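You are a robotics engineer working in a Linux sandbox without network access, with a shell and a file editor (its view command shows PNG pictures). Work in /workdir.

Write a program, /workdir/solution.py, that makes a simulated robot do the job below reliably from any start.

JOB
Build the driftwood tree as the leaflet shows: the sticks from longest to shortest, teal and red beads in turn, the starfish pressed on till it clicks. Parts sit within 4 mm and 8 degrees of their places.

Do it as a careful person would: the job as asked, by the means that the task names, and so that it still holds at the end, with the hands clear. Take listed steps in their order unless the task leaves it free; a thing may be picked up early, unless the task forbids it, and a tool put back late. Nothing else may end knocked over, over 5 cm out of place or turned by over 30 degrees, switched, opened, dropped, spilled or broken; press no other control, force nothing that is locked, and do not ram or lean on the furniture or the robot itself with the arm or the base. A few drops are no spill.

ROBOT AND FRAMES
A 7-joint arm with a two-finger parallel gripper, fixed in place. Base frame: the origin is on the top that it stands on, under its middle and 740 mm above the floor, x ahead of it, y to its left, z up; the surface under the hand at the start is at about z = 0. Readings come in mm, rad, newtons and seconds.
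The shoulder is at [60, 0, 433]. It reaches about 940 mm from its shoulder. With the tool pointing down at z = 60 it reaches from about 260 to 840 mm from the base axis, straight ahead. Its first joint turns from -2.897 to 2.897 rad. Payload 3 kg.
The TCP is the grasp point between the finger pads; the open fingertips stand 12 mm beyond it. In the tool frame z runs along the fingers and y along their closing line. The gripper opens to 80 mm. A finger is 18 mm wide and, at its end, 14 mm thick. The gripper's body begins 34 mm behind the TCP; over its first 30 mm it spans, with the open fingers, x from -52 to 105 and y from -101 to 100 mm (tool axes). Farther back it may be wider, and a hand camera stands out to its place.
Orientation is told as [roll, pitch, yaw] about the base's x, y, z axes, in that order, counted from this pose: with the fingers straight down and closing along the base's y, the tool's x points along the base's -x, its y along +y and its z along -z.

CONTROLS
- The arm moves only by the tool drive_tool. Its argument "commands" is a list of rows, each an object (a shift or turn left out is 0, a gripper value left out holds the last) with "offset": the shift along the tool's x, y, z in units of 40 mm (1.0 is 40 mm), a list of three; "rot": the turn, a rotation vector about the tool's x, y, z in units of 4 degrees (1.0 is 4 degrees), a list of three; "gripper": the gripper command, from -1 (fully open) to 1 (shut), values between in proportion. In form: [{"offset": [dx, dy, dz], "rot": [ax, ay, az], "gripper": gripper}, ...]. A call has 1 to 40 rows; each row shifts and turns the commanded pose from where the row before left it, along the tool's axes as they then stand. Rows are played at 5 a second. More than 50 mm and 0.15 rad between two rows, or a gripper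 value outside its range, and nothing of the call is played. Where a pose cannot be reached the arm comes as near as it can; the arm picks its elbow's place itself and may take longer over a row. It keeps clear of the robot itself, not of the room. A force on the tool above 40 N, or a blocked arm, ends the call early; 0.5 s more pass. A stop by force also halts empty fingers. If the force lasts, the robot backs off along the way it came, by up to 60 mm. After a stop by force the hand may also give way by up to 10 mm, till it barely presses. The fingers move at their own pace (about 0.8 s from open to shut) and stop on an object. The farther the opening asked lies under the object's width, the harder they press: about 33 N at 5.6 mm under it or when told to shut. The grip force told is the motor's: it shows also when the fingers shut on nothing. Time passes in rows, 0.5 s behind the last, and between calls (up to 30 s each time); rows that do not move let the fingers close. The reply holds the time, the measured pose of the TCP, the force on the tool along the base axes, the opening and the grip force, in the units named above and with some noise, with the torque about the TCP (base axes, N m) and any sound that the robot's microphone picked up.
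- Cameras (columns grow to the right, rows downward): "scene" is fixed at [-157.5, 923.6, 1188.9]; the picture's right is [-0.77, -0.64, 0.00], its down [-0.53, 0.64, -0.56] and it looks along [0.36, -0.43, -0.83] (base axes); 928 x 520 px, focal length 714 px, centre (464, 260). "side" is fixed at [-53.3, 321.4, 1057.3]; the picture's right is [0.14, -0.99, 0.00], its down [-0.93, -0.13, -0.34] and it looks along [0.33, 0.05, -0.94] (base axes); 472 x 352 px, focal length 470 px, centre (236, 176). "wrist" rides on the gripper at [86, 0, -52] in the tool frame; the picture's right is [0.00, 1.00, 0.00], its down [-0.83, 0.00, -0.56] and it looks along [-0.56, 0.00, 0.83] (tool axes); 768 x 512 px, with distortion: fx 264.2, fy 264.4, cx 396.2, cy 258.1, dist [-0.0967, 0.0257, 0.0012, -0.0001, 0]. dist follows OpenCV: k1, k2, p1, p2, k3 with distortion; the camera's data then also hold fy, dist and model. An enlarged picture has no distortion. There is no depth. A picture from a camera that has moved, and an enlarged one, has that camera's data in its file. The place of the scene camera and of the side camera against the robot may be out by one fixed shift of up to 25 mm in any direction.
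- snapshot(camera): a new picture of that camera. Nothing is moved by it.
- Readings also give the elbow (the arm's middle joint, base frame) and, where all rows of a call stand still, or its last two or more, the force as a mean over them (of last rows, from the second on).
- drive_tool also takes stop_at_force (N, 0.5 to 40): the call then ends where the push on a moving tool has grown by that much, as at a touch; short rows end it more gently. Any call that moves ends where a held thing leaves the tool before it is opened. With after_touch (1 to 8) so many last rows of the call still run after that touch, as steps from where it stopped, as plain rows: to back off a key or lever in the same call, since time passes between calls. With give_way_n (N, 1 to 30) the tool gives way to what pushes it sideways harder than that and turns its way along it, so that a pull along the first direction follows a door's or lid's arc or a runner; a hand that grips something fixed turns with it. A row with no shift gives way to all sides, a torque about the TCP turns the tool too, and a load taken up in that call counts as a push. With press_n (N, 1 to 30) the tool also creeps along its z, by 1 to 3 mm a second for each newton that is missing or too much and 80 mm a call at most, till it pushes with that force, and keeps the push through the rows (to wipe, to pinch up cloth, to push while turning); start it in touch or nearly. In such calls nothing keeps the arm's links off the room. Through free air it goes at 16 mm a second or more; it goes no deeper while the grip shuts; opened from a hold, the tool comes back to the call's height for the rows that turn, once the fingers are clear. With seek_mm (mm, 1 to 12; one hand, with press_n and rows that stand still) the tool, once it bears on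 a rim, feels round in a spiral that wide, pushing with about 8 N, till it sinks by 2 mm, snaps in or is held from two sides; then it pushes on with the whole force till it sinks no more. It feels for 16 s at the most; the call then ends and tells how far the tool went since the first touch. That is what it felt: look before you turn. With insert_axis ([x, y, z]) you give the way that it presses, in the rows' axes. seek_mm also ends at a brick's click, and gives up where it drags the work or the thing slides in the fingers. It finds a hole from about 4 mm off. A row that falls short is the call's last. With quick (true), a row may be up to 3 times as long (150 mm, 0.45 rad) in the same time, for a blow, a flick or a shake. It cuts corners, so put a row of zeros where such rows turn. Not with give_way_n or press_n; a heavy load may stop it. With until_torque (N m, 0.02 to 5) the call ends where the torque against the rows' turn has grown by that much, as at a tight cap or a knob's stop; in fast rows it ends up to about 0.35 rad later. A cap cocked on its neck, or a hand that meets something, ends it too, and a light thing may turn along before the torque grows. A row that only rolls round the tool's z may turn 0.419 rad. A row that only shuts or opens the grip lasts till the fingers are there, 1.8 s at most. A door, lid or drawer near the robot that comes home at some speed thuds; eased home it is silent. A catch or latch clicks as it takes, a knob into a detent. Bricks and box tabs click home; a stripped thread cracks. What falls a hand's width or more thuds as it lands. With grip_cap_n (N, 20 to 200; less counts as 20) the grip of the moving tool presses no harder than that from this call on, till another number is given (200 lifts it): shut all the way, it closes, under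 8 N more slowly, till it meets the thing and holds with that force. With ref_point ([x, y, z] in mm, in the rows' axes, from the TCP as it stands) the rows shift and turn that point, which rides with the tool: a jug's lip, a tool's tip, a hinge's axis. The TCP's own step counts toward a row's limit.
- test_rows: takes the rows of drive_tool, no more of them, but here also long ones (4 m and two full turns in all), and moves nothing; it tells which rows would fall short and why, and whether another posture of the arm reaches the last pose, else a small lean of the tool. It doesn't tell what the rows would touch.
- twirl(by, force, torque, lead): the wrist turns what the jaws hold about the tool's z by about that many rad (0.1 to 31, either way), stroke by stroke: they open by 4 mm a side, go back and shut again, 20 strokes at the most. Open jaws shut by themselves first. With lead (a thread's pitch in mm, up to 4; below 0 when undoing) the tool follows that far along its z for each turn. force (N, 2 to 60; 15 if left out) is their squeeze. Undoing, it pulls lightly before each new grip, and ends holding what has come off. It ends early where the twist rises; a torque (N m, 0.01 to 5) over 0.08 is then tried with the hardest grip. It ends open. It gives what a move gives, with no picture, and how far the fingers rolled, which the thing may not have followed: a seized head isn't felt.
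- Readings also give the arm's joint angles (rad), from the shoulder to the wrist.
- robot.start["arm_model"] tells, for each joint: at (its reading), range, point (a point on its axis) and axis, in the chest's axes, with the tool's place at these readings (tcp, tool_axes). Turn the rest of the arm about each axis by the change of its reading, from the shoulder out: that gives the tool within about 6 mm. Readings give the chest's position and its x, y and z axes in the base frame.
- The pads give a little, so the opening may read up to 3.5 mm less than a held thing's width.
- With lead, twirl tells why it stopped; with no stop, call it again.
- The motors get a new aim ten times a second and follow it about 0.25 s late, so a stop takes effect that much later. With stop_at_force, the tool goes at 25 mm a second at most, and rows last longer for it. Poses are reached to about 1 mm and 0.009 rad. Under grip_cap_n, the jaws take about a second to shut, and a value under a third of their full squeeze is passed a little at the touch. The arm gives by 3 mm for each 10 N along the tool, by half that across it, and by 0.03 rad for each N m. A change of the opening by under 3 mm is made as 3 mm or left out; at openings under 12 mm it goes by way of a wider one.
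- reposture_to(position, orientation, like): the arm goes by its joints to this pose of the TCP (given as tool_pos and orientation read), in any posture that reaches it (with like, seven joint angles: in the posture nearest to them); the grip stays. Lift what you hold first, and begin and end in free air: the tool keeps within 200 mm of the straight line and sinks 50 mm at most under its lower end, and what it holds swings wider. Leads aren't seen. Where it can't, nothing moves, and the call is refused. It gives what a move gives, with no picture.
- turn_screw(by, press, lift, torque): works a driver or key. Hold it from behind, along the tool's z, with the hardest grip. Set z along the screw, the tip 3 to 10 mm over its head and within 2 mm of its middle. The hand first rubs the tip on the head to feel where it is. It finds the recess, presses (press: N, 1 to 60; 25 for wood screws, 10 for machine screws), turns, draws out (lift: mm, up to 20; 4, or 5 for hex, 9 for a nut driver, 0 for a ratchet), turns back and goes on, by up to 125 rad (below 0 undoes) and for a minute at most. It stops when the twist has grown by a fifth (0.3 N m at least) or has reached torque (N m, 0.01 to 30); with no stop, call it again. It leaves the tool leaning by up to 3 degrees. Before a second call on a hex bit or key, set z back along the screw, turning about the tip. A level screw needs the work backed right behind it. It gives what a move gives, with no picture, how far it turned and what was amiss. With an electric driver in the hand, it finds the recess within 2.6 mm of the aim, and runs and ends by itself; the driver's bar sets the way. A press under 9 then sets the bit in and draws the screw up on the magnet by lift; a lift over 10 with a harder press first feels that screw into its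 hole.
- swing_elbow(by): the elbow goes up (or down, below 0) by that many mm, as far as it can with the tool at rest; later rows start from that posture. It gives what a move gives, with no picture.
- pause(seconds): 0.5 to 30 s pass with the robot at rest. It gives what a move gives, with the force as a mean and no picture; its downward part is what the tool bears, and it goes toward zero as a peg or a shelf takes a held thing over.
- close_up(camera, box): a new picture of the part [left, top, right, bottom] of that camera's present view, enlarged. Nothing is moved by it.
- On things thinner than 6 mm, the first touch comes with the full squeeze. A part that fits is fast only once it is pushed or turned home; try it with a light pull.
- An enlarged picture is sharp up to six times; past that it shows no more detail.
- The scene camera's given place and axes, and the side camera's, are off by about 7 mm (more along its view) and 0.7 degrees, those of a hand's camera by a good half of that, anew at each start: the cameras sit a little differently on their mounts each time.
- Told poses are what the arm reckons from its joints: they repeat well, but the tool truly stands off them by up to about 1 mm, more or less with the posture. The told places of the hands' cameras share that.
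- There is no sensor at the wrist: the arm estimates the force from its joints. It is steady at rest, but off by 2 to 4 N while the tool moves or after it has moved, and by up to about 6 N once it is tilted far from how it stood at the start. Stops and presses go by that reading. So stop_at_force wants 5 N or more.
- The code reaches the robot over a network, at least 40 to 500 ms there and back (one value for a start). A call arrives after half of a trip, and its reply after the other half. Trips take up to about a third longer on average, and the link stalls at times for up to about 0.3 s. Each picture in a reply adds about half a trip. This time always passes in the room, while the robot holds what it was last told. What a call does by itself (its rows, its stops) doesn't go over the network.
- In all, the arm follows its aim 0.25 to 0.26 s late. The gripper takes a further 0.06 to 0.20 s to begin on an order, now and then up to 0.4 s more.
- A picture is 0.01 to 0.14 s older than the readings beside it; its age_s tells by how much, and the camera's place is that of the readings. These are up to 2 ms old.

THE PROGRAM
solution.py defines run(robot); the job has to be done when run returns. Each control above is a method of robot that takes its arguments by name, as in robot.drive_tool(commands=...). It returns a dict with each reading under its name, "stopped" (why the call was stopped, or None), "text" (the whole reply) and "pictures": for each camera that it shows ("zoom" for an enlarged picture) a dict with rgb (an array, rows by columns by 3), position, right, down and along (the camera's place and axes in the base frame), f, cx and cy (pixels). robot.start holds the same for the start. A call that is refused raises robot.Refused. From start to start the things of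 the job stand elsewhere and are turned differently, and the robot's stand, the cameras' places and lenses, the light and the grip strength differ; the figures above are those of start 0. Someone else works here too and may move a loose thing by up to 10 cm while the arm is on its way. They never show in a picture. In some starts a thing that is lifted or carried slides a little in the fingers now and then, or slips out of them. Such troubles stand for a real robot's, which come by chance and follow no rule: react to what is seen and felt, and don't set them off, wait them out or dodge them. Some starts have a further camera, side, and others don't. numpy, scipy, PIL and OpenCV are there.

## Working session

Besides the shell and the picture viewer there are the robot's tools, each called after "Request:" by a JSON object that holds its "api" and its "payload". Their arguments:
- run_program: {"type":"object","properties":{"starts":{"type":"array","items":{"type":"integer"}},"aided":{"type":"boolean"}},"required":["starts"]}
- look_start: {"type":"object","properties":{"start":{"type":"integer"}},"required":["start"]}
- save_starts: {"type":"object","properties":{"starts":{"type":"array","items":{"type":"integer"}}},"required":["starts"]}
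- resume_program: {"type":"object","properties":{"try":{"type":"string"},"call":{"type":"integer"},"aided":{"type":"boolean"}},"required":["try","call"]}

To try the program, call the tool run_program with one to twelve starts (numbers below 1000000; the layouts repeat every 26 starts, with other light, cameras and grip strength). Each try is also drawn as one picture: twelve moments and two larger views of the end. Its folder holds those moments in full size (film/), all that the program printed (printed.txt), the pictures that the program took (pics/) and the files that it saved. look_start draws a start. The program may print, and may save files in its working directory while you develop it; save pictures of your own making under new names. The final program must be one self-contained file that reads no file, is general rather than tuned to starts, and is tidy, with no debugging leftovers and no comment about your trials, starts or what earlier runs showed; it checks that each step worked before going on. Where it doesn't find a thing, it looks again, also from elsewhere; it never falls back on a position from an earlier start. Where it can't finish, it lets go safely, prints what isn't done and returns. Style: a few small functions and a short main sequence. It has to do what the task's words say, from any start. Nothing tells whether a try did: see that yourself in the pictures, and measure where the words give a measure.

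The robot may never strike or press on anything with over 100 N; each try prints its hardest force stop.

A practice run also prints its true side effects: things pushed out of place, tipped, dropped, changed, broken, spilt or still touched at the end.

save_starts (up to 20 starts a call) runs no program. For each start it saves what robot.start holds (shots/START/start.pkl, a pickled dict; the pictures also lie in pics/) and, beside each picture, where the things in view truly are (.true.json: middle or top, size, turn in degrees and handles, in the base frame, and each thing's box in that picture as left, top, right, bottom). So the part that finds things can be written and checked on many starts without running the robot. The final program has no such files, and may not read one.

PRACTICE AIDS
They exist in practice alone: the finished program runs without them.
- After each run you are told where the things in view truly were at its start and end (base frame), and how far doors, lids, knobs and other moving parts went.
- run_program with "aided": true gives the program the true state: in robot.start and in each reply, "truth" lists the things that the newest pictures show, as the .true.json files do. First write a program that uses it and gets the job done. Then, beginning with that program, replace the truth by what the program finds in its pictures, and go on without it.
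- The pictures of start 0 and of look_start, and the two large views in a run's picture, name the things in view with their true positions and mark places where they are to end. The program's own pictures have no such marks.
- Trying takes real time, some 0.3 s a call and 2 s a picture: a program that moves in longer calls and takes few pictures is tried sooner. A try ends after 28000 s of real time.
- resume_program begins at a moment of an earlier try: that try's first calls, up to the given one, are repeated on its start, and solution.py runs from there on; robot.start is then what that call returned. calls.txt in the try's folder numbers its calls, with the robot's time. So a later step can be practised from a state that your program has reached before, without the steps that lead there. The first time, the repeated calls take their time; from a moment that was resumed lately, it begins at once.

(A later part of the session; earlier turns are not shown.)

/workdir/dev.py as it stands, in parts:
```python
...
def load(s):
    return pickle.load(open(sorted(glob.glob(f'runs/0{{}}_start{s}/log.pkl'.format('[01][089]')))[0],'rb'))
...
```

```bash
cd /workdir && ls runs/046_start209/film && python3 - <<'E'
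from PIL import Image, ImageDraw
import glob
S=[209,211,212,213,215,217,220,222,224]
out=Image.new('RGB',(640*3,400*3))
for k,s in enumerate(S):
    im=Image.open(f'runs/046_start{s}/film.png').convert('RGB')
    c=im.crop((0,600,640,1000))
    ImageDraw.Draw(c).text((4,4),str(s),fill='white')
    out.paste(c,(640*(k%3),400*(k//3)))
out.save('view/ends046.png')
import numpy as np
Y={209:[73,96,52,-94,50,90,66],211:[-155,48,-175,-141,2,-137,-162],212:[-107,97,53,86,-130,-91,-114],213:[-59,-36,101,134,-83,139,114],215:[49,73,-151,62,26,65,43],217:[-83,-59,77,110,74,113,90],220:[25,48,4,-142,-178,-138,-162],222:[-131,73,29,-118,26,-114,42],224:[13,-144,-7,-154,-10,-150,-174]}
F=np.array([0,23,-20,13,-23,17,-7])
for s,y in Y.items():
    d=(np.array(y)-y[0]-F+90)%180-90
    print(s,d)
E
```

```text
00_0s.png
01_30s.png
02_62s.png
03_139s.png
04_185s.png
05_246s.png
06_317s.png
07_391s.png
08_488s.png
09_677s.png
10_837s.png
11_988s.png
209 [ 0  0 -1  0  0  0  0]
211 [0 0 0 1 0 1 0]
212 [ 0  1  0  0  0 -1  0]
213 [ 0  0  0  0 -1  1  0]
215 [ 0  1  0  0  0 -1  1]
217 [ 0  1  0  0  0 -1  0]
220 [ 0  0 -1  0  0  0  0]
222 [0 1 0 0 0 0 0]
224 [0 0 0 0 0 0 0]
```

```bash
cd /workdir && cat src/g_plan.py
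```

```text
# ---------------------------------------------------------------- choosing grasps and ways

CROWDING_COST = np.array([0, 0.5, 2.5, np.inf])


def prism(corners, ys):
    outline = along([*corners, corners[0]], 4)
    return np.concatenate([np.insert(outline, 1, y, axis=1) for y in ys])


HAND = np.concatenate([
    prism([(-29, -113), (-20, -34), (20, -34), (29, -113)], np.linspace(-101, 101, 17)),
    prism([(-52, -84), (-52, -46), (-29, -46)], (-16, -8, 0, 8, 16)),
    prism([(28, -88), (79, -70), (78, -62), (97, -49), (111, -70), (92, -83), (30, -103)], (-14, -7, 0, 7, 14)),
    *(at_height(46 * heading(np.arange(0, 360, 10)), z) for z in (-110, -125, -140, -155)),
    prism([(-25, -150), (-25, -112), (25, -112), (25, -150)], (-90, -78, -66, -54))])


def hand_points(gap):
    """Points on the hand, the camera and the fingers, in the tool's frame."""
    fingers = [(x, side * (gap / 2 + depth * min(14.5 + 0.3 * (12 - z), 27)), z) for x, side, depth, z in
               product((-9, -3, 3, 9), (-1, 1), (0, 0.5, 1), (12, 7, 2, -4, -12, -20, -28))]
    return np.concatenate([HAND, fingers])


def part_points(part):
    """Points on a part, in its own frame."""
    ends, radius, height = Part(part.kind, np.zeros(2), 0, part.length).bulk()
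    if part.kind == "star":
        return np.concatenate([circle(13, 0, 12)[:, 0], 34 * Z + circle(33, 0, 5)[:, 0, ::-1]])
    outline = (along(ends, 10)[:, None] + (radius - 5) * heading(np.arange(0, 360, 60) + 30)).reshape(-1, 2)
    return np.concatenate([at_height(outline, 0), at_height(outline, height)])


@dataclass(eq=False)
class Grasp:
    """hold is the part's pose in the tool's frame; drag is how the closing fingers move it on the table."""
    hold: np.ndarray
    width: float
    opening: float
    cost: float
    drag: np.ndarray = field(default_factory=lambda: np.eye(4))

    def lever(self):
        """How far from the hole the fingers are."""
        return norm(inv(self.hold)[:2, 3])


def grasp_at(part, xy, yaw, tilt, width, cost, z=None):
    """A grasp, given against the part as it lies; by default the fingertips stay just above the wood."""
    tool = frame(at_height(xy, z or 1.8 + heading(abs(tilt)) @ (12, 9)), facing(yaw, tilt))
    return Grasp(inv(tool) @ part.attitude(), width, width + 13, cost)


def notch_grasp(star, notch, yaw, tilt):
    """Takes the lying starfish between its arms; notch 0 has the fingers on both sides of the socket."""
    xy = (33.5, 0) - (9.7 - np.sign(90 - yaw) * 7 * np.tan(np.radians(tilt))) * heading(72 * notch)
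    askew = tilt - 9 * heading(72 * notch + yaw)[0]
    return grasp_at(star, xy, 72 * notch + yaw, tilt, 40, (askew / 9) ** 2 + 2 * (notch != 0))


def grasps(part, tilts=(0, 7, 15, 25, 35, 42), from_end=34):
    """Grasps with which the camera sees the part's hole and the hand can bring it to the rod.

    A stick that is held just beside its hole is apt to swing when it is let go.
    """
    if part.lying:
        return [notch_grasp(part, 0, 0, tilt) for tilt in (-10, 0, 5, 9, 13, 18)]
    if part.kind == "star":
        return [grasp_at(part, (0, 0), 90, tilt, 11, abs(tilt - 20) / 60 + (z - 42) / 8, z)
                for z, tilt in product((42, 48), tilts) if tilt < 40]
    offsets = {0: 0, 14: 1.5, -25: 1, 33: 0.1, 50: 0.2, -60: 0.25, 63: 0.25, 90: 1.4}
    return [grasp_at(part, (x, 0), 0, tilt, WIDTH[part.kind], offsets[x] + max(15 - tilt - x / 3, 0) / 25)
            for x, tilt in product(offsets, tilts)
            if abs(x) <= max(part.length / 2 - from_end, 0) and (tilt < 40 or part.length / 2 - x < 55)]


def rough_grasps(part):
    """Grasps that are good enough to move a part out of a tight spot; the starfish's low notches come last."""
    if part.lying:
        notches = (0, 2, 3) if part.moves > 3 else (0,)
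        return [notch_grasp(part, *way) for way in product(notches, (0, 180), (-14, -9, -5, 0, 5, 9, 13, 18))]
    found = grasps(part, (-33, -25, -17, -8, 0, 7, 15, 25, 35, 40, 45), 30)
    drags = [(0, -19), (0, 19)] + [*product((-25, 25), (-14, 0, 14)), (-45, 0), (45, 0)] * bool(part.length)
    if part.kind in PROFILE:
        found += [grasp_at(part, (x, 0), 0, tilt, WIDTH[part.kind], 1) for x, tilt in ((-4, -33), (4, 51), (5, 54))]
    pairs = product(list(found), drags)
    if part.kind == "star":
        pairs = product(grasps(part, (-17, -8, 0, 8, 17)), product((-65, -50, -30, 30, 50, 65), [0]))
    for grasp, (angle, shift) in pairs:
        pivot = frame(inv(grasp.hold)[:3, 3])
        drag = pivot @ frame(np.zeros(3), turn("z", angle)) @ frame(shift * Y) @ inv(pivot)
        opening = (grasp.width + 18 * heading(abs(angle))[1]) / heading(angle)[0] + 2 * abs(shift) + 11
        found.append(replace(grasp, drag=drag, opening=min(opening, 80), cost=grasp.cost + 3 + abs(angle) / 20))
    return found


def righting_grasps(part):
    """For a toppled stick, poses with one finger beside it; for a round part, steep grasps across its hole."""
    if part.kind == "stick":
        return [grasp_at(part, (0, y), 0, tilt, 67, abs(tilt) / 30, 17 + heading(abs(tilt)) @ (12, 9))
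                for y, tilt in product((-28, 28), (-15, 0, 15, 30))]
    return [grasp_at(part, (0, 0), 90, tilt, WIDTH[part.kind], tilt < 0) for tilt in (-30, -20, 35, 45)]


def turned(part, step=15):
    """The part in all the turns that look the same."""
    step = 360 if part.lying else step if part.kind in PROFILE and not part.toppled else 180
    return [replace(part, yaw=part.yaw + extra) for extra in range(0, 360, step)]


def hand_costs(rate, poses, part, grasp):
    """How crowded it is at each pose for the hand and for a part between its fingers; inf where they would touch."""
    load = [carry(grasp.hold, part_points(part))] if grasp.opening else []
    return CROWDING_COST[rate(carry(poses, np.concatenate([hand_points(grasp.opening), *load])))]


def arm_costs(chain, rate, poses, costs, joints=None):
    """The costs of the poses with the arm's awkwardness added, and the joint angles for them."""
    free, angles, costs = np.isfinite(costs), np.zeros((len(poses), 7)), np.array(costs)
    if free.any():
        angles[free], reached = chain.inverse(poses[free], None if joints is None else np.tile(joints, (free.sum(), 1)))
        slack = np.minimum(angles[free] - chain.low, chain.high - angles[free]).min(1)
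        costs[free] += np.where(reached, CROWDING_COST[rate(chain.bulk(angles[free]))], np.inf)
        costs[free] += 3 * np.maximum(0.35 - slack, 0) + 0.3 * np.abs(angles[free, 2]) + 0.03 * np.abs(angles[free, 6])
    return costs, angles


def way_up(chain, rate, part, grasp, pose, joints):
    """A free way from a grasp on the table to the travelling height, and the joint angles up there; or None."""
    azimuth, distance, _, tilt, _ = polar(pose)
    lift, back = part.bulk()[2] + 22 - pose[2, 3], -14 * (tilt > 48) * pose[:2, 2]
    shifts = [np.zeros(2)] * bool(distance > 300) + [
        max(350 - distance, 60) * heading(azimuth + angle) for angle in (0, 35, -35, 75, -75, 120, -120, 180)]
    for shift in shifts:
        out = pose[:2, 3] + shift - SHOULDER
        corners = pose[:3, 3] + [(0, 0, 0), (*back, lift), (*(shift * 55 / max(norm(shift), 55)), lift + 3), (*shift, 200)]
        corners = [*corners, at_height(SHOULDER + unit(out) * max(norm(out), 300), raised(pose)[2, 3])]
        poses = np.array([frame(point, pose[:3, :3]) for point in along(corners, 14)[1:]])
        costs, angles = arm_costs(chain, rate, poses, hand_costs(rate, poses, part, grasp), joints)
        if np.isfinite(costs).all() and np.abs(np.diff(angles, axis=0)).max() < 0.3 and norm(out) > 270:
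            return [frame(corner, pose[:3, :3]) for corner in corners], angles[-1]
    return None


def table_options(chain, table, part, spots, choice):
    """Spot, grasp, way up and posture for each way to have the part in hand at one of the spots, the best first.

    The order is shuffled a little for a part that has given trouble more than once.
    """
    rate, places = table.crowding(part), np.array([spot.pose() for spot in spots])
    poses = [places @ grasp.drag @ inv(grasp.hold) for grasp in choice]
    whims = np.random.default_rng(part.failures).random(len(choice)) * np.clip(part.failures - 1, 0, 3)
    costs = [hand_costs(rate, pose, part, grasp) + grasp.cost + whim for pose, grasp, whim in zip(poses, choice, whims)]
    poses = np.reshape(poses, (-1, 4, 4))
    costs, angles = arm_costs(chain, rate, poses, np.ravel(costs))
    for index in np.argsort(costs)[:min(40 + len(spots), np.isfinite(costs).sum())]:
        grasp, spot = choice[index // len(spots)], spots[index % len(spots)]
        way = way_up(chain, rate, spot, grasp, poses[index], angles[index])
        if way:
            yield spot, grasp, *way


def lookouts(pose, part):
    """Two poses beside the one that holds the part over the rod's tip; the camera sees the tip from both."""
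    over = raised(pose, pose[2, 3] + ROD_TOP + 14 - (pose @ part)[2, 3])
    side = np.clip(0.55 * norm((part - View.LENS)[:3, 3]), 58, 95)
    return [over @ frame(side * Y), over @ frame(-side * Y)]


def lowest(table, part, grasp):
    """The height to which the part can be brought down the rod before the rod's tip meets the hand."""
    around = carry(inv(grasp.hold), np.concatenate([hand_points(grasp.width), [(0, 0, -200)]]))
    depth = np.min(around[norm(around[:, :2]) < 6.5, 2], initial=300) - 6
    return table.tops()[-1] if part.kind == "star" else max(table.tops()[-1] + 0.7, ROD_TOP - depth)


def rod_options(chain, table, part, choice, direction):
    """For each grasp the cost, the tool's pose and the posture of the best way to let go on the rod."""
    rate, seat, poses, costs = table.crowding(part, True), table.tops()[-1], [], []
    if part.kind == "stick":
        yaws, extra = direction + FAN[part.length] + np.array([0, 180]), 0
    else:
        yaws = direction + np.arange(0, 360, 15 if part.kind == "star" else 30)
        extra = 8 * (np.abs(wrap(yaws - direction - 90, 180)) > 1) * (part.kind == "star")
    for grasp in choice:
        z = lowest(table, part, grasp)
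        low = [frame(at_height(table.stand.xy, z), turn("z", yaw)) @ inv(grasp.hold) for yaw in yaws]
        poses.append(np.array([[pose, *lookouts(pose, grasp.hold), raised(pose)] for pose in low]))
        fall = (z - seat) / (30 if part.length else 70)
        costs.append(hand_costs(rate, poses[-1], part, grasp) + np.reshape(extra + fall, (-1, 1)))
    costs, angles = arm_costs(chain, table.crowding(part), np.reshape(poses, (-1, 4, 4)), np.ravel(costs))
    angles = angles.reshape(len(choice), -1, 4, 7)
    costs = np.where(np.ptp(angles, axis=2).max(2) < 1.3, costs.reshape(len(choice), -1, 4).max(2), np.inf)
    return [(costs[k, best], poses[k][best, 0], angles[k, best, 3]) for k, best in enumerate(costs.argmin(1))]


def direct_options(chain, table, part):
    """The ways to take a part so that it can go straight onto the rod."""
    choice = grasps(part)
    choice = [replace(grasp, cost=grasp.cost + option[0])
              for grasp, option in zip(choice, rod_options(chain, table, part, choice, table.direction))]
    return table_options(chain, table, part, turned(part), choice)


def blocked_parts(chain, table):
    """Plays the rest of the build through; gives the parts that could not be taken directly in their turn."""
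    future = copy(table)
    while part := len(future.tree) < len(STEPS) and future.next_part():
        if part.toppled or not any(direct_options(chain, future, part)):
            yield part
        future.stack(part, table.direction + FAN.get(part.length, 0))


def best_direction(chain, table):
    """The direction for the sticks that is easy to build and overhangs the fewest loose parts."""
    def cost(direction):
        tree = replace(table.stand, kind="stick", length=max(FAN))
        fan = np.concatenate([along(replace(tree, length=length, yaw=direction + angle).bulk()[0], 10)
                              for length, angle in FAN.items()])
        total = sum(4 * np.exp((45 - norm(fan - part.xy).min()) / 20) for part in table.parts if part.kind != "trunk")
        for part in table.parts:
            if part.kind == "star" or part.length in list(FAN)[:3]:
                usual = [grasp for grasp in grasps(part) if grasp.cost < 0.3][-3:]
                total += min(20, *(option[0] for option in rod_options(chain, table, part, usual, direction)))
        return total
    return min(range(0, 180, 12), key=cost)


def free_spots(table, part):
    """Places on open wood, within easy reach, to put a part down."""
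    room, spots = table.room(part), []
    for _ in range(8):
        xy = table.GRID.reshape(-1, 2)[room.argmax()]
        room[norm(table.GRID - xy) < 50] = -np.inf
        yaws = bearing(xy - SHOULDER) + np.arange(-90, 91 if part.lying else 270, 30)
        spots += [replace(part, xy=xy, yaw=yaw) for yaw in yaws]
    return spots


def fingertip_poses(part, way, on_top):
    """Shut fingertips on the part's top, or on the wood behind it for a push this way in its own frame."""
    ends, radius, height = replace(part, xy=np.zeros(2), yaw=0).bulk()
    behind = radius + 22 + ends[1, 0] * (part.length > 0) * (abs(wrap(way, 180)) < 20)
    places = ends if on_top and part.length else [ends.mean(0) - behind * heading(way) * (not on_top)]
    level = (14.5 if part.lying else height) if on_top else 2
    tips = [grasp_at(part, xy, way + yaw, tilt, 0, abs(tilt) / 20 + (yaw % 90 > 0), level + heading(abs(tilt)) @ (12, 9))
            for xy, yaw, tilt in product(places, range(0, 360, 15), range(-30, 46, 15))]
    return [replace(tip, opening=0) for tip in tips]


def slide_options(chain, table, part):
    """Like table_options, for shut fingertips that push the part to the spot, or else drag it there by its top."""
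    rate, room = table.crowding(part), table.room(part)
    goals = part.xy + np.multiply.outer((50, 90, 135), heading(part.yaw + np.arange(0, 360, 15))).reshape(-1, 2)
    tracks = [(goal, np.array([replace(part, xy=xy).pose() for xy in along([part.xy, goal], 15)[2:]]))
              for goal in goals[np.argsort(-room[table.cells(goals)])]]
    tracks = [pair for pair in tracks if rate(carry(pair[1], part_points(part))).max() < 3][:24]
    for on_top, (goal, track) in product((False, True), tracks):
        tips = fingertip_poses(part, bearing(goal - part.xy) - part.yaw, on_top)
        for _, tip, *start in islice(table_options(chain, table, part if on_top else copy(part), [part], tips), 10):
            if np.isfinite(hand_costs(rate, track @ inv(tip.hold), part, tip)).all():
                ends = table_options(chain, table, part, [replace(part, xy=goal)], [tip])
                yield from ((spot, tip, *start) for spot, *_ in ends)
```

View /workdir/view/ends046.png

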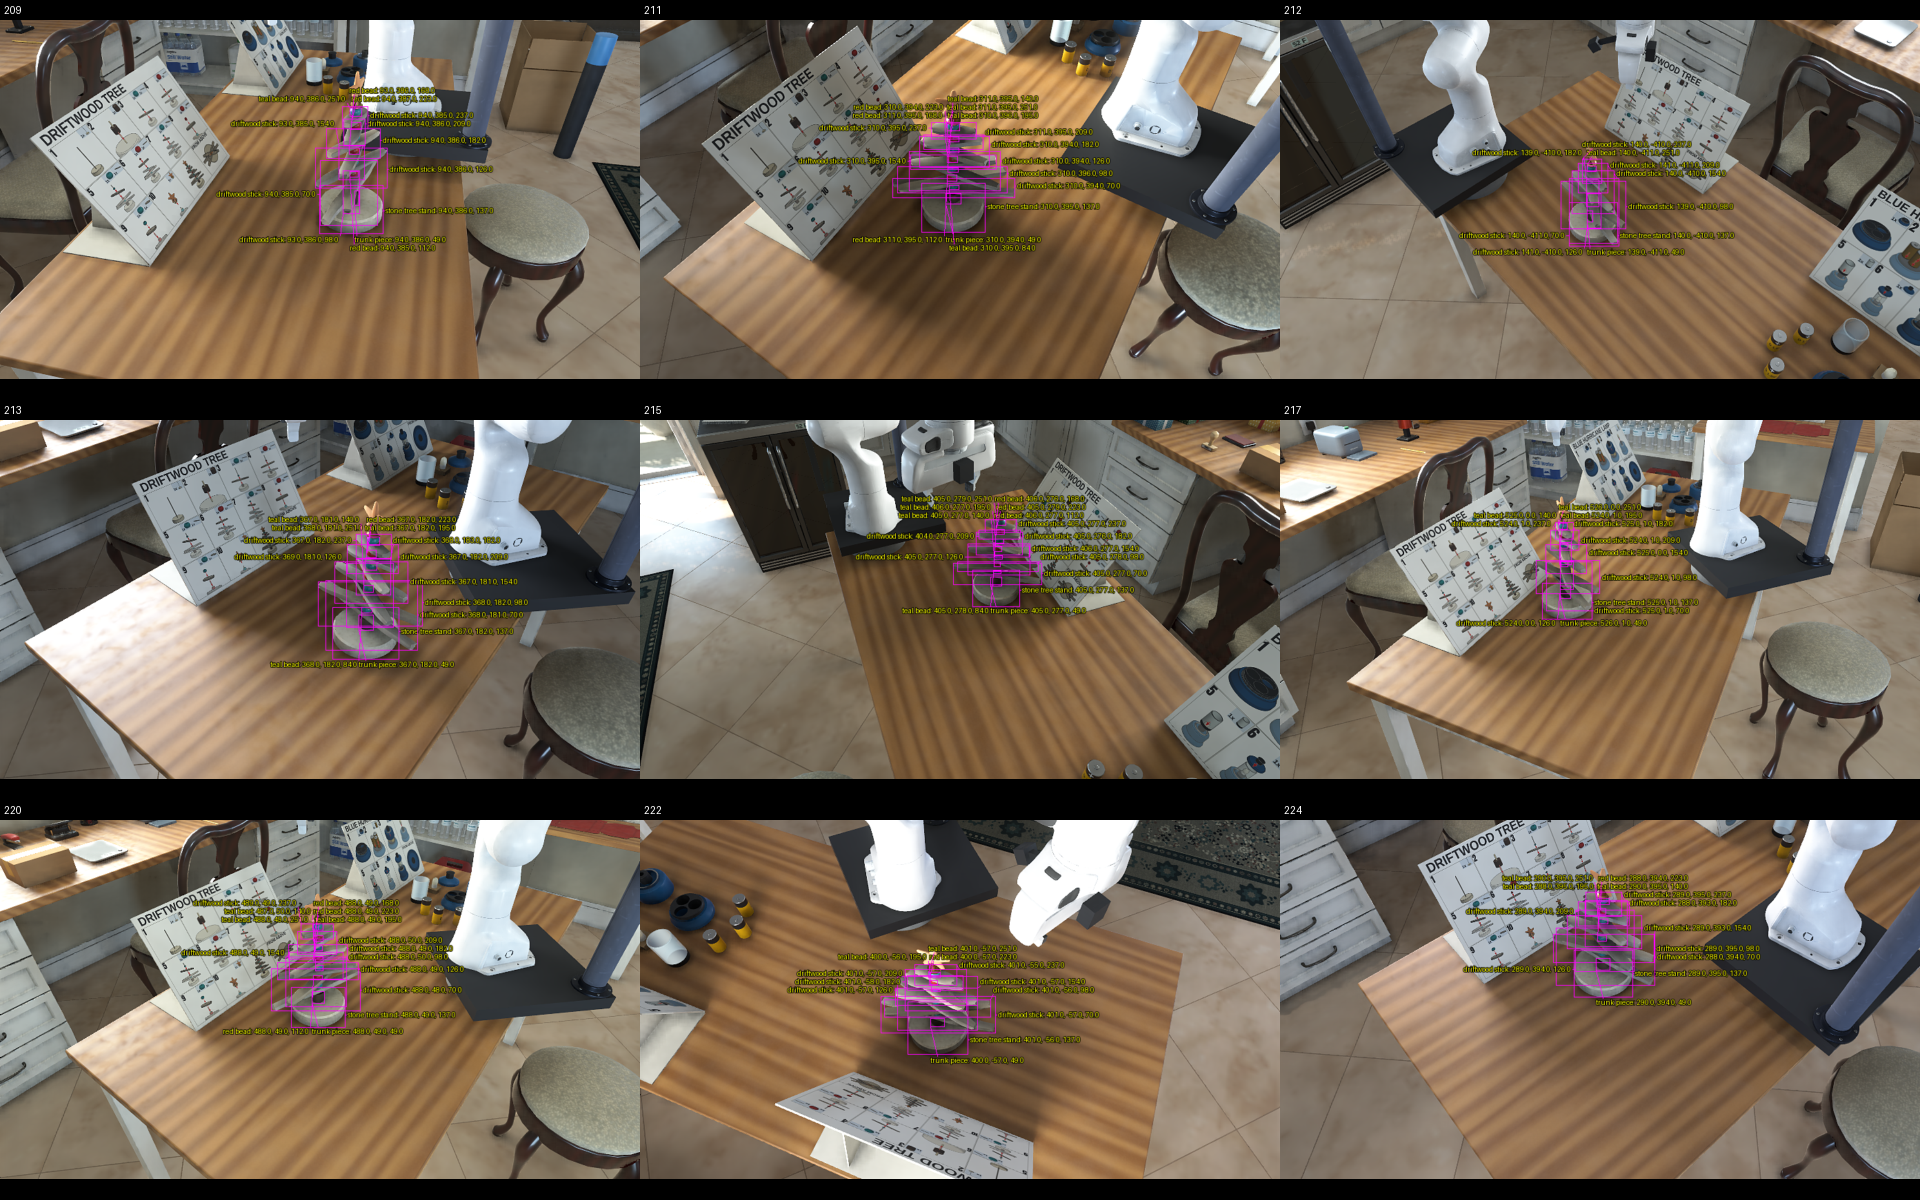

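```bash
cd /workdir && cat src/e_table.py; sed -n 80,330p runs/046_start226/calls.txt | awk '{printf "%s:%s:%s  ", $1,$2,substr($4,1,5)} NR%10==0{print ""}'; ls runs/046_start226/pics | head -100 | tr '\n' ' '
```

```text
# ---------------------------------------------------------------- what is on the table

def true_mount(plans):
    """The camera mount with which all views agree on where the holes are."""
    sightings = [(plan.view, part) for plan in plans for part in parts_in(plan)]
    heights = np.array([HEIGHT[part.kind] for _, part in sightings])
    rays = np.array([(at_height(part.xy, HEIGHT[part.kind]) - view.eye) @ view.axes for view, part in sightings])
    told, kinds = np.array([view.told for view, _ in sightings]), np.array([part.kind for _, part in sightings])

    def places(error):
        cameras = told @ frame(error[:3], spin(error[3:]))
        eyes, ways = cameras[:, :3, 3], np.einsum("nij,nj->ni", cameras[:, :3, :3], rays)
        return eyes + ways * ((heights - eyes[:, 2]) / ways[:, 2])[:, None]

    error = np.zeros(6)
    for limit in (25, 6):
        a, b = np.nonzero(np.triu((norm(places(error)[:, None] - places(error)) < limit) & (kinds[:, None] == kinds), 1))
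        error = least_squares(lambda e: np.r_[np.diff(places(e)[[a, b], :2], axis=0).ravel(), e * np.repeat([0.2, 2], 3)],
                              error, loss="soft_l1").x
    return frame(error[:3], spin(error[3:]))


def agreed(sightings, within):
    """One part for each spot that was sighted, those sighted most often first."""
    groups = []
    while sightings:
        group = max(([b for b in sightings if b.kind == a.kind and norm(b.xy - a.xy) < within] for a in sightings), key=len)
        sightings = [part for part in sightings if part not in group]
        groups.append(group)
    return [Part(group[0].kind, np.median([part.xy for part in group], 0),
                 bearing(sum(heading(2 * part.yaw) for part in group)) / 2,
                 np.median([part.length for part in group if part.length] or 0)) for group in groups]


def grown(heights, cells):
    return cv2.dilate(heights, cv2.getStructuringElement(cv2.MORPH_ELLIPSE, (2 * cells + 1,) * 2))


class Table:
    """The loose parts, the tree so far, and the heights of everything else."""
    CELL, MARGINS, OFF_TABLE = 2.0, (1, 3, 6), 0.1
    GRID = np.stack(np.meshgrid(np.arange(-400, 1020, CELL), np.arange(-1020, 1020, CELL), indexing="ij"), -1)
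    PLATE = (np.abs(GRID - (-31, 50)) < (181, 182)).all(-1)

    def __init__(self):
        self.parts, self.tree, self.stand, self.direction, self.clicked = [], [], None, 0.0, False
        self.clutter, self.proven = None, np.zeros(self.PLATE.shape, np.uint8)

    def cells(self, xy):
        index = np.clip(np.rint((xy - self.GRID[0, 0]) / self.CELL).astype(int), 0, np.array(self.PLATE.shape) - 1)
        return index[..., 0], index[..., 1]

    def drawn(self, bulks):
        heights = np.zeros(self.PLATE.shape, np.float32)
        for ends, radius, height in sorted(bulks, key=lambda bulk: bulk[2]):
            a, b = np.stack(self.cells(ends)[::-1], 1).tolist()
            cv2.line(heights, a, b, float(height), round(2 * radius / self.CELL))
        return heights

    def tops(self):
        """The heights of the stone and of each part on the rod."""
        return np.cumsum([HEIGHT["stand"]] + [HEIGHT[part.kind] for part in self.tree])

    def missing(self):
        """The steps to come for which no part is known."""
        return Counter(STEPS[len(self.tree):]) - Counter((part.kind, part.length) for part in self.parts)

    def next_part(self):
        """The loose part to use next: of its kind the nearest to the tree, unless it gave trouble."""
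        fitting = [part for part in self.parts if (part.kind, part.length) == STEPS[len(self.tree)]]
        return min(fitting, key=lambda part: norm(part.xy - self.stand.xy) + 1000 * part.failures, default=None)

    def neighbours(self, part):
        """The loose parts that lie right beside a part, the nearest first."""
        def gap(other):
            (ends, radius, _), (other_ends, other_radius, _) = part.bulk(), other.bulk()
            return norm(along(ends, 5)[:, None] - along(other_ends, 5)).min() - radius - other_radius
        return sorted((other for other in self.parts if other is not part and gap(other) < 35), key=gap)

    def stack(self, part, yaw):
        self.parts = [other for other in self.parts if other is not part]
        self.tree = [*self.tree, replace(part, yaw=yaw, lying=False)]

    def loose(self, plan, parts):
        """Those of the parts that a picture shows away from the tree."""
        rod = plan.view.onto(at_height(self.stand.xy, np.arange(35, ROD_TOP, 5)), plan.LEVEL)
        return [part for part in parts if norm(rod - part.xy).min() > 25]

    def toppled_in(self, plans, part):
        """The part on its side, where the pictures show something like it that is nothing else; or None."""
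        taken = self.drawn([other.bulk() for other in (self.stand, *self.parts) if other is not part])
        free = (grown(taken + self.PLATE, 2) == 0) & (self.clutter < 45)
        found = [patch for plan in plans
                 for patch in self.loose(plan, patches_like(plan, part, free[self.cells(plan.grid())]))]
        return min(found, key=lambda patch: norm(patch.xy - part.xy), default=None)

    def take_stock(self, plans, points):
        """Finds the stand and the parts that are still to go on; tells whether all are there."""
        stands = agreed([stand for stand in map(stand_in, plans) if stand], 15)
        stands = [stand for stand in stands if not self.stand or norm(stand.xy - self.stand.xy) < 140]
        if stands and not (self.stand and norm(stands[0].xy - self.stand.xy) < 25):
            self.stand = stands[0]
        if not self.stand:
            return False
        known, self.parts = self.parts, []
        found = agreed([part for plan in plans for part in self.loose(plan, parts_in(plan))], 10)
        found += filter(None, [star_in(plans, SHOULDER, 880)])
        found = [part for part in found if not self.tree or self.clutter[self.cells(part.xy)] < 45]
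        for kind, length in STEPS[len(self.tree):]:
            fitting = [part for part in found if part.kind == kind and abs(part.length - length) < 15]
            if fitting:
                found.remove(fitting[0])
                old = next((old for old in known if norm(old.xy - fitting[0].xy) < 15), fitting[0])
                self.parts.append(replace(fitting[0], length=length, failures=old.failures, moves=old.moves))
        for part in sorted(known, key=lambda part: -part.failures):
            if part.kind != "star" and (part.kind, part.length) in self.missing():
                self.parts += filter(None, [self.toppled_in(plans, replace(part, failures=1))])
        corners = np.stack(self.cells(np.array([part.xy for part in [self.stand, *self.parts]]))[::-1], 1)
        cv2.fillConvexPoly(self.proven, cv2.convexHull(np.int32(corners)), 1)
        self.map_clutter(plans, points)
        return not self.missing()

    def map_clutter(self, plans, points):
        """Whatever is neither bare wood nor of the kit is in the way, as high as its relief."""
        bare = np.any([plan.behind(plan.wood, at_height(self.GRID, 8)) for plan in plans], 0)
        heights = np.float32(np.select([bare, ndimage.binary_fill_holes(bare)], [0, 40], self.OFF_TABLE))
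        kit = [self.stand, *self.parts, *(replace(part, xy=self.stand.xy) for part in self.tree)]
        kit = grown(self.drawn([part.bulk() for part in kit]) + self.PLATE, 11) > 0
        points = points[sum(plan.behind(plan.wood | plan.seen & kit[self.cells(plan.grid())], points) for plan in plans) < 2]
        np.maximum.at(heights, self.cells(points[:, :2]), points[:, 2])
        heights[kit] = 0
        heights = cv2.morphologyEx(cv2.medianBlur(heights, 3), cv2.MORPH_CLOSE, np.ones((5, 5)))
        labels, count = ndimage.label(heights > 60)
        for label in np.nonzero(ndimage.sum_labels(heights > 140, labels, range(count + 1)) > 500)[0]:
            self.add_board(heights, points[labels[self.cells(points[:, :2])] == label][::5])
        self.clutter = grown(heights, 2)

    def add_board(self, heights, points):
        """Puts a smooth ramp in place of the points, if they lie on a leaning leaflet."""
        xy1, z = at_height(points[:, :2], 1), points[:, 2]
        plane = least_squares(lambda c: xy1 @ c - z, np.linalg.lstsq(xy1, z, None)[0], loss="cauchy", f_scale=5)
        if np.median(np.abs(plane.fun)) < 12 and 1 < norm(plane.x[:2]) < 3:
            across, top = heading(bearing(plane.x) + 90), np.percentile(z[np.abs(plane.fun) < 12], 99) + 12
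            ramp, wide = at_height(self.GRID, 1) @ plane.x, self.GRID @ across
            left, right = np.percentile(points[np.abs(plane.fun) < 12, :2] @ across, (0.2, 99.8)) + (-3, 3)
            board = (wide > left) & (wide < right) & (ramp > -50) & (ramp < top + 10)
            heights[board] = np.clip(ramp[board], 0, top)

    def follow_stand(self, plan):
        stand = stand_in(plan)
        if stand and norm(stand.xy - self.stand.xy) < 140:
            self.stand = stand

    def refresh(self, plan):
        """Takes over what a new picture shows, also of things that were moved; gives the parts that it shows."""
        seen = self.loose(plan, parts_in(plan))
        missed = [old for old in self.parts if all(norm(old.xy - new.xy) > 8 for new in seen)]
        for new in seen:
            same = [old for old in self.parts if old.kind == new.kind and norm(old.xy - new.xy) <= 8]
            moved = [old for old in missed if old.kind == new.kind and abs(old.length - new.length) < 15]
            old = min(same or moved, key=lambda part: norm(part.xy - new.xy), default=None)
            if old and norm(old.xy - new.xy) < 140 and (new.length or not old.length or old.toppled):
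                old.xy, old.yaw, old.toppled = new.xy, new.yaw, False
                missed = [part for part in missed if part is not old]
        if plan.behind(plan.wood, at_height(self.stand.xy + 55 * heading(np.arange(0, 360, 5)), 35)).mean() > 0.12:
            self.follow_stand(plan)
        return [part for part in self.parts if part not in missed]

    def room(self, part):
        """How good each cell is for laying the part down: far from the rest, surely on the table, within reach."""
        taken = self.clutter + self.PLATE + self.drawn([other.bulk() for other in self.parts if other is not part])
        room, outside = (ndimage.distance_transform_edt(cells == 0) * self.CELL for cells in (taken, self.proven))
        room = np.minimum(np.minimum(room, norm(self.GRID - self.stand.xy) - 130), 110)
        return room - outside / 2 - np.abs(norm(self.GRID - SHOULDER) - 450) / 6 - 1000 * (room < 30)

    def crowding(self, held, threading=False):
        """A function that rates sets of points: 0 well clear, 1 near something, 2 very near, 3 touching."""
        axis = np.array([self.stand.xy] * 2)
        rod = [(axis, 6, ROD_TOP)] * (not threading)
        ground = self.drawn([part.bulk() for part in self.parts + [self.stand] if part is not held] + rod)
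        own = (grown(self.drawn([held.bulk()]), 2) > 0) & (self.clutter < 45)
        ground = np.maximum(ground, self.clutter * ~own)
        ground[norm(self.GRID - SHOULDER) < 90] = 230
        ground[norm(self.GRID) < 105] = 500
        above = self.drawn([(*replace(part, xy=self.stand.xy).bulk()[:2], top - 12 * threading)
                            for part, top in zip(self.tree, self.tops()[1:])])
        above[self.PLATE] = np.maximum(above[self.PLATE], 112)
        maps = [[grown(heights + (heights > 0) * np.float32(cells + 1), cells) for heights in (ground, above)]
                for cells in self.MARGINS]

        def rate(points):
            cells, z = self.cells(points[..., :2]), points[..., 2] + 0.5
            return sum(((z < low[cells]) | ((z > 53) & (z < high[cells]))).any(-1) * 1 for low, high in maps)
        return rate


80:213.5:drive  81:214.6:drive  82:215.8:drive  83:217.7:drive  84:219.2:drive  85:223.4:drive  86:227.3:drive  87:229.0:repos  88:229.4:test_  89:232.6:drive  
90:234.4:drive  91:236.9:drive  92:238.3:drive  93:242.5:drive  94:247.1:drive  95:247.6:snaps  96:248.8:close  97:260.9:drive  98:262.8:repos  99:263.3:test_  
100:264.9:drive  101:268.0:drive  102:270.4:drive  103:273.0:drive  104:277.5:drive  105:278.7:drive  106:282.6:drive  107:284.6:drive  108:285.1:snaps  109:286.3:close  
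110:294.1:drive  111:294.5:test_  112:295.7:drive  113:298.9:drive  114:300.0:drive  115:302.8:drive  116:307.3:drive  117:308.5:drive  118:312.1:drive  119:313.8:drive  
120:314.3:snaps  121:315.5:close  122:322.6:drive  123:323.9:repos  124:324.4:test_  125:325.5:drive  126:328.7:drive  127:329.8:drive  128:332.6:drive  129:337.1:drive  
130:338.3:drive  131:341.8:drive  132:344.0:drive  133:344.4:snaps  134:345.6:close  135:352.5:drive  136:353.0:test_  137:354.1:drive  138:357.3:drive  139:358.5:drive  
140:361.4:drive  141:365.9:drive  142:367.1:drive  143:370.7:drive  144:372.6:pause  145:374.8:drive  146:375.2:snaps  147:376.5:close  148:379.8:drive  149:380.3:snaps  
150:381.4:close  151:387.4:drive  152:387.8:test_  153:389.0:drive  154:392.1:drive  155:393.3:drive  156:396.4:drive  157:400.9:drive  158:402.1:drive  159:405.6:drive  
160:407.2:drive  161:407.7:snaps  162:408.8:close  163:415.8:drive  164:416.2:test_  165:417.4:drive  166:420.6:drive  167:421.7:drive  168:424.5:drive  169:429.0:drive  
170:430.2:drive  171:433.7:drive  172:435.3:drive  173:435.7:snaps  174:437.1:close  175:442.4:drive  176:442.9:test_  177:444.1:drive  178:447.2:drive  179:448.4:drive  
180:451.2:drive  181:455.8:drive  182:456.9:drive  183:460.5:drive  184:462.1:drive  185:462.5:snaps  186:463.9:close  187:470.7:drive  188:471.2:test_  189:472.3:drive  
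190:475.5:drive  191:476.7:drive  192:479.4:drive  193:484.0:drive  194:485.2:drive  195:488.7:drive  196:490.7:pause  197:492.2:drive  198:492.7:snaps  199:493.9:close  
200:498.5:drive  201:507.4:drive  202:512.4:drive  203:514.5:repos  204:515.0:snaps  205:516.7:drive  206:517.1:snaps  207:526.3:drive  208:530.9:drive  209:532.6:repos  
210:533.0:snaps  211:534.6:drive  212:535.1:snaps  213:542.1:drive  214:542.5:snaps  215:544.1:drive  216:544.6:snaps  217:553.8:drive  218:558.4:drive  219:560.3:repos  
220:560.8:snaps  221:562.4:drive  222:562.8:snaps  223:569.9:drive  224:571.3:repos  225:571.7:snaps  226:573.3:drive  227:573.8:snaps  228:583.0:drive  229:587.5:drive  
230:589.3:repos  231:589.7:snaps  232:591.3:drive  233:591.8:snaps  234:598.8:drive  235:600.1:repos  236:600.6:snaps  237:602.2:drive  238:602.6:snaps  239:641.8:drive  
240:643.8:drive  241:646.7:repos  242:647.2:snaps  243:654.5:drive  244:656.1:repos  245:656.6:test_  246:658.2:drive  247:661.3:drive  248:661.8:close  249:664.2:pause  
250:667.9:drive  251:669.4:drive  252:669.9:snaps  253:671.0:close  254:673.8:drive  255:674.3:snaps  256:675.4:close  257:681.2:drive  258:681.7:test_  259:683.2:drive  
260:686.4:drive  261:687.6:drive  262:690.0:drive  263:697.3:drive  264:698.5:drive  265:702.1:drive  266:704.0:drive  267:704.5:snaps  268:705.6:close  269:711.0:drive  
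270:711.5:test_  271:712.7:drive  272:715.8:drive  273:717.0:drive  274:719.7:drive  275:724.2:drive  276:725.5:drive  277:729.1:drive  278:730.9:drive  279:731.3:snaps  
280:732.4:close  281:738.9:drive  282:739.4:test_  283:740.5:drive  284:743.7:drive  285:744.9:drive  286:747.5:drive  287:756.4:drive  288:758.6:drive  289:759.7:drive  
290:763.3:drive  291:765.7:drive  292:766.1:snaps  293:767.2:close  294:773.0:drive  295:774.3:repos  296:774.8:test_  297:775.9:drive  298:779.1:drive  299:780.2:drive  
300:783.0:drive  301:792.0:drive  302:794.3:drive  303:795.5:drive  304:799.0:drive  305:801.0:pause  306:802.7:drive  307:803.2:snaps  308:804.3:close  309:807.9:drive  
310:809.2:repos  311:809.7:snaps  312:810.8:close  313:817.0:drive  314:817.5:test_  315:818.6:drive  316:821.8:drive  317:823.0:drive  318:825.7:drive  319:830.2:drive  
320:831.4:drive  321:835.0:drive  322:836.5:drive  323:837.0:snaps  324:838.1:close  325:844.2:drive  326:845.5:repos  327:846.0:test_  328:847.1:drive  329:850.3:drive  
330:852.6:drive  000_scene.json 000_scene.png 000_side.json 000_side.png 000_wrist.json 000_wrist.png 007_wrist.json 007_wrist.png 010_wrist.json 010_wrist.png 016_wrist.json 016_wrist.png 018_wrist.json 018_wrist.png 021_wrist.json 021_wrist.png 023_wrist.json 023_wrist.png 029_wrist.json 029_wrist.png 031_wrist.json 031_wrist.png 035_wrist.json 035_wrist.png 037_wrist.json 037_wrist.png 043_wrist.json 043_wrist.png 045_wrist.json 045_wrist.png 049_wrist.json 049_wrist.png 051_wrist.json 051_wrist.png 056_wrist.json 056_wrist.png 063_zoom.json 063_zoom.png 080_wrist.json 080_wrist.png 081_zoom.json 081_zoom.png 083_wrist.json 083_wrist.png 085_wrist.json 085_wrist.png 088_wrist.json 088_wrist.png 095_zoom.json 095_zoom.png 116_wrist.json 116_wrist.png 117_zoom.json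 117_zoom.png 131_wrist.json 131_wrist.png 132_zoom.json 132_zoom.png 145_wrist.json 145_wrist.png 146_zoom.json 146_zoom.png 159_wrist.json 159_wrist.png 160_zoom.json 160_zoom.png 174_wrist.json 174_wrist.png 175_zoom.json 175_zoom.png 177_wrist.json 177_wrist.png 178_zoom.json 178_zoom.png 190_wrist.json 190_wrist.png 191_zoom.json 191_zoom.png 203_wrist.json 203_wrist.png 204_zoom.json 204_zoom.png 216_wrist.json 216_wrist.png 217_zoom.json 217_zoom.png 230_wrist.json 230_wrist.png 231_zoom.json 231_zoom.png 237_wrist.json 237_wrist.png 239_wrist.json 239_wrist.png 244_wrist.json 244_wrist.png 246_wrist.json 246_wrist.png 248_wrist.json 248_wrist.png 
```

```bash
cd /workdir && python3 - <<'E'
from PIL import Image, ImageDraw
import glob, json, numpy as np
S={209:(94,386),211:(310,395),212:(140,-410),213:(367,182),215:(405,277),217:(525,1),220:(488,49),222:(401,-57),224:(289,395)}
out=Image.new('RGB',(400*5,460*2))
for k,(s,xy) in enumerate(S.items()):
    im=Image.open(sorted(glob.glob(f'runs/046_start{s}/film/*.png'))[-1]).convert('RGB')
    j=json.load(open(f'runs/046_start{s}/pics/000_scene.json'))
    if k==0: print(j, im.size)
    p=np.array([*xy,190])-j['position']
    sc=im.size[0]/928
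    u=(j['cx']+j['f']*p@j['right']/(p@j['along']))*sc; v=(j['cy']+j['f']*p@j['down']/(p@j['along']))*sc
    c=im.crop((int(u-100*sc),int(v-115*sc),int(u+100*sc),int(v+115*sc))).resize((400,460),Image.LANCZOS)
    ImageDraw.Draw(c).text((4,4),str(s),fill='yellow')
    out.paste(c,(400*(k%5),460*(k//5)))
out.save('view/ends046b.png')
Z=sorted(glob.glob('runs/046_start226/pics/*zoom.png'))
print(len(Z))
Z=Z[:40]
out=Image.new('RGB',(230*8,230*5))
for k,z in enumerate(Z):
    c=Image.open(z).convert('RGB').resize((230,230))
    ImageDraw.Draw(c).text((4,4),z.split('/')[-1][:4],fill='yellow')
    out.paste(c,(230*(k%8),230*(k//8)))
out.save('view/z226.png')
E
```

```text
{'position': [-13.2, 1164.7, 613.7], 'right': [-0.976, -0.2178, 0.0], 'down': [-0.1282, 0.5746, -0.8083], 'along': [0.1761, -0.7889, -0.5887], 'f': 637.0, 'cx': 464.0, 'cy': 260.0, 'age_s': 0.09} (640, 400)
51
```

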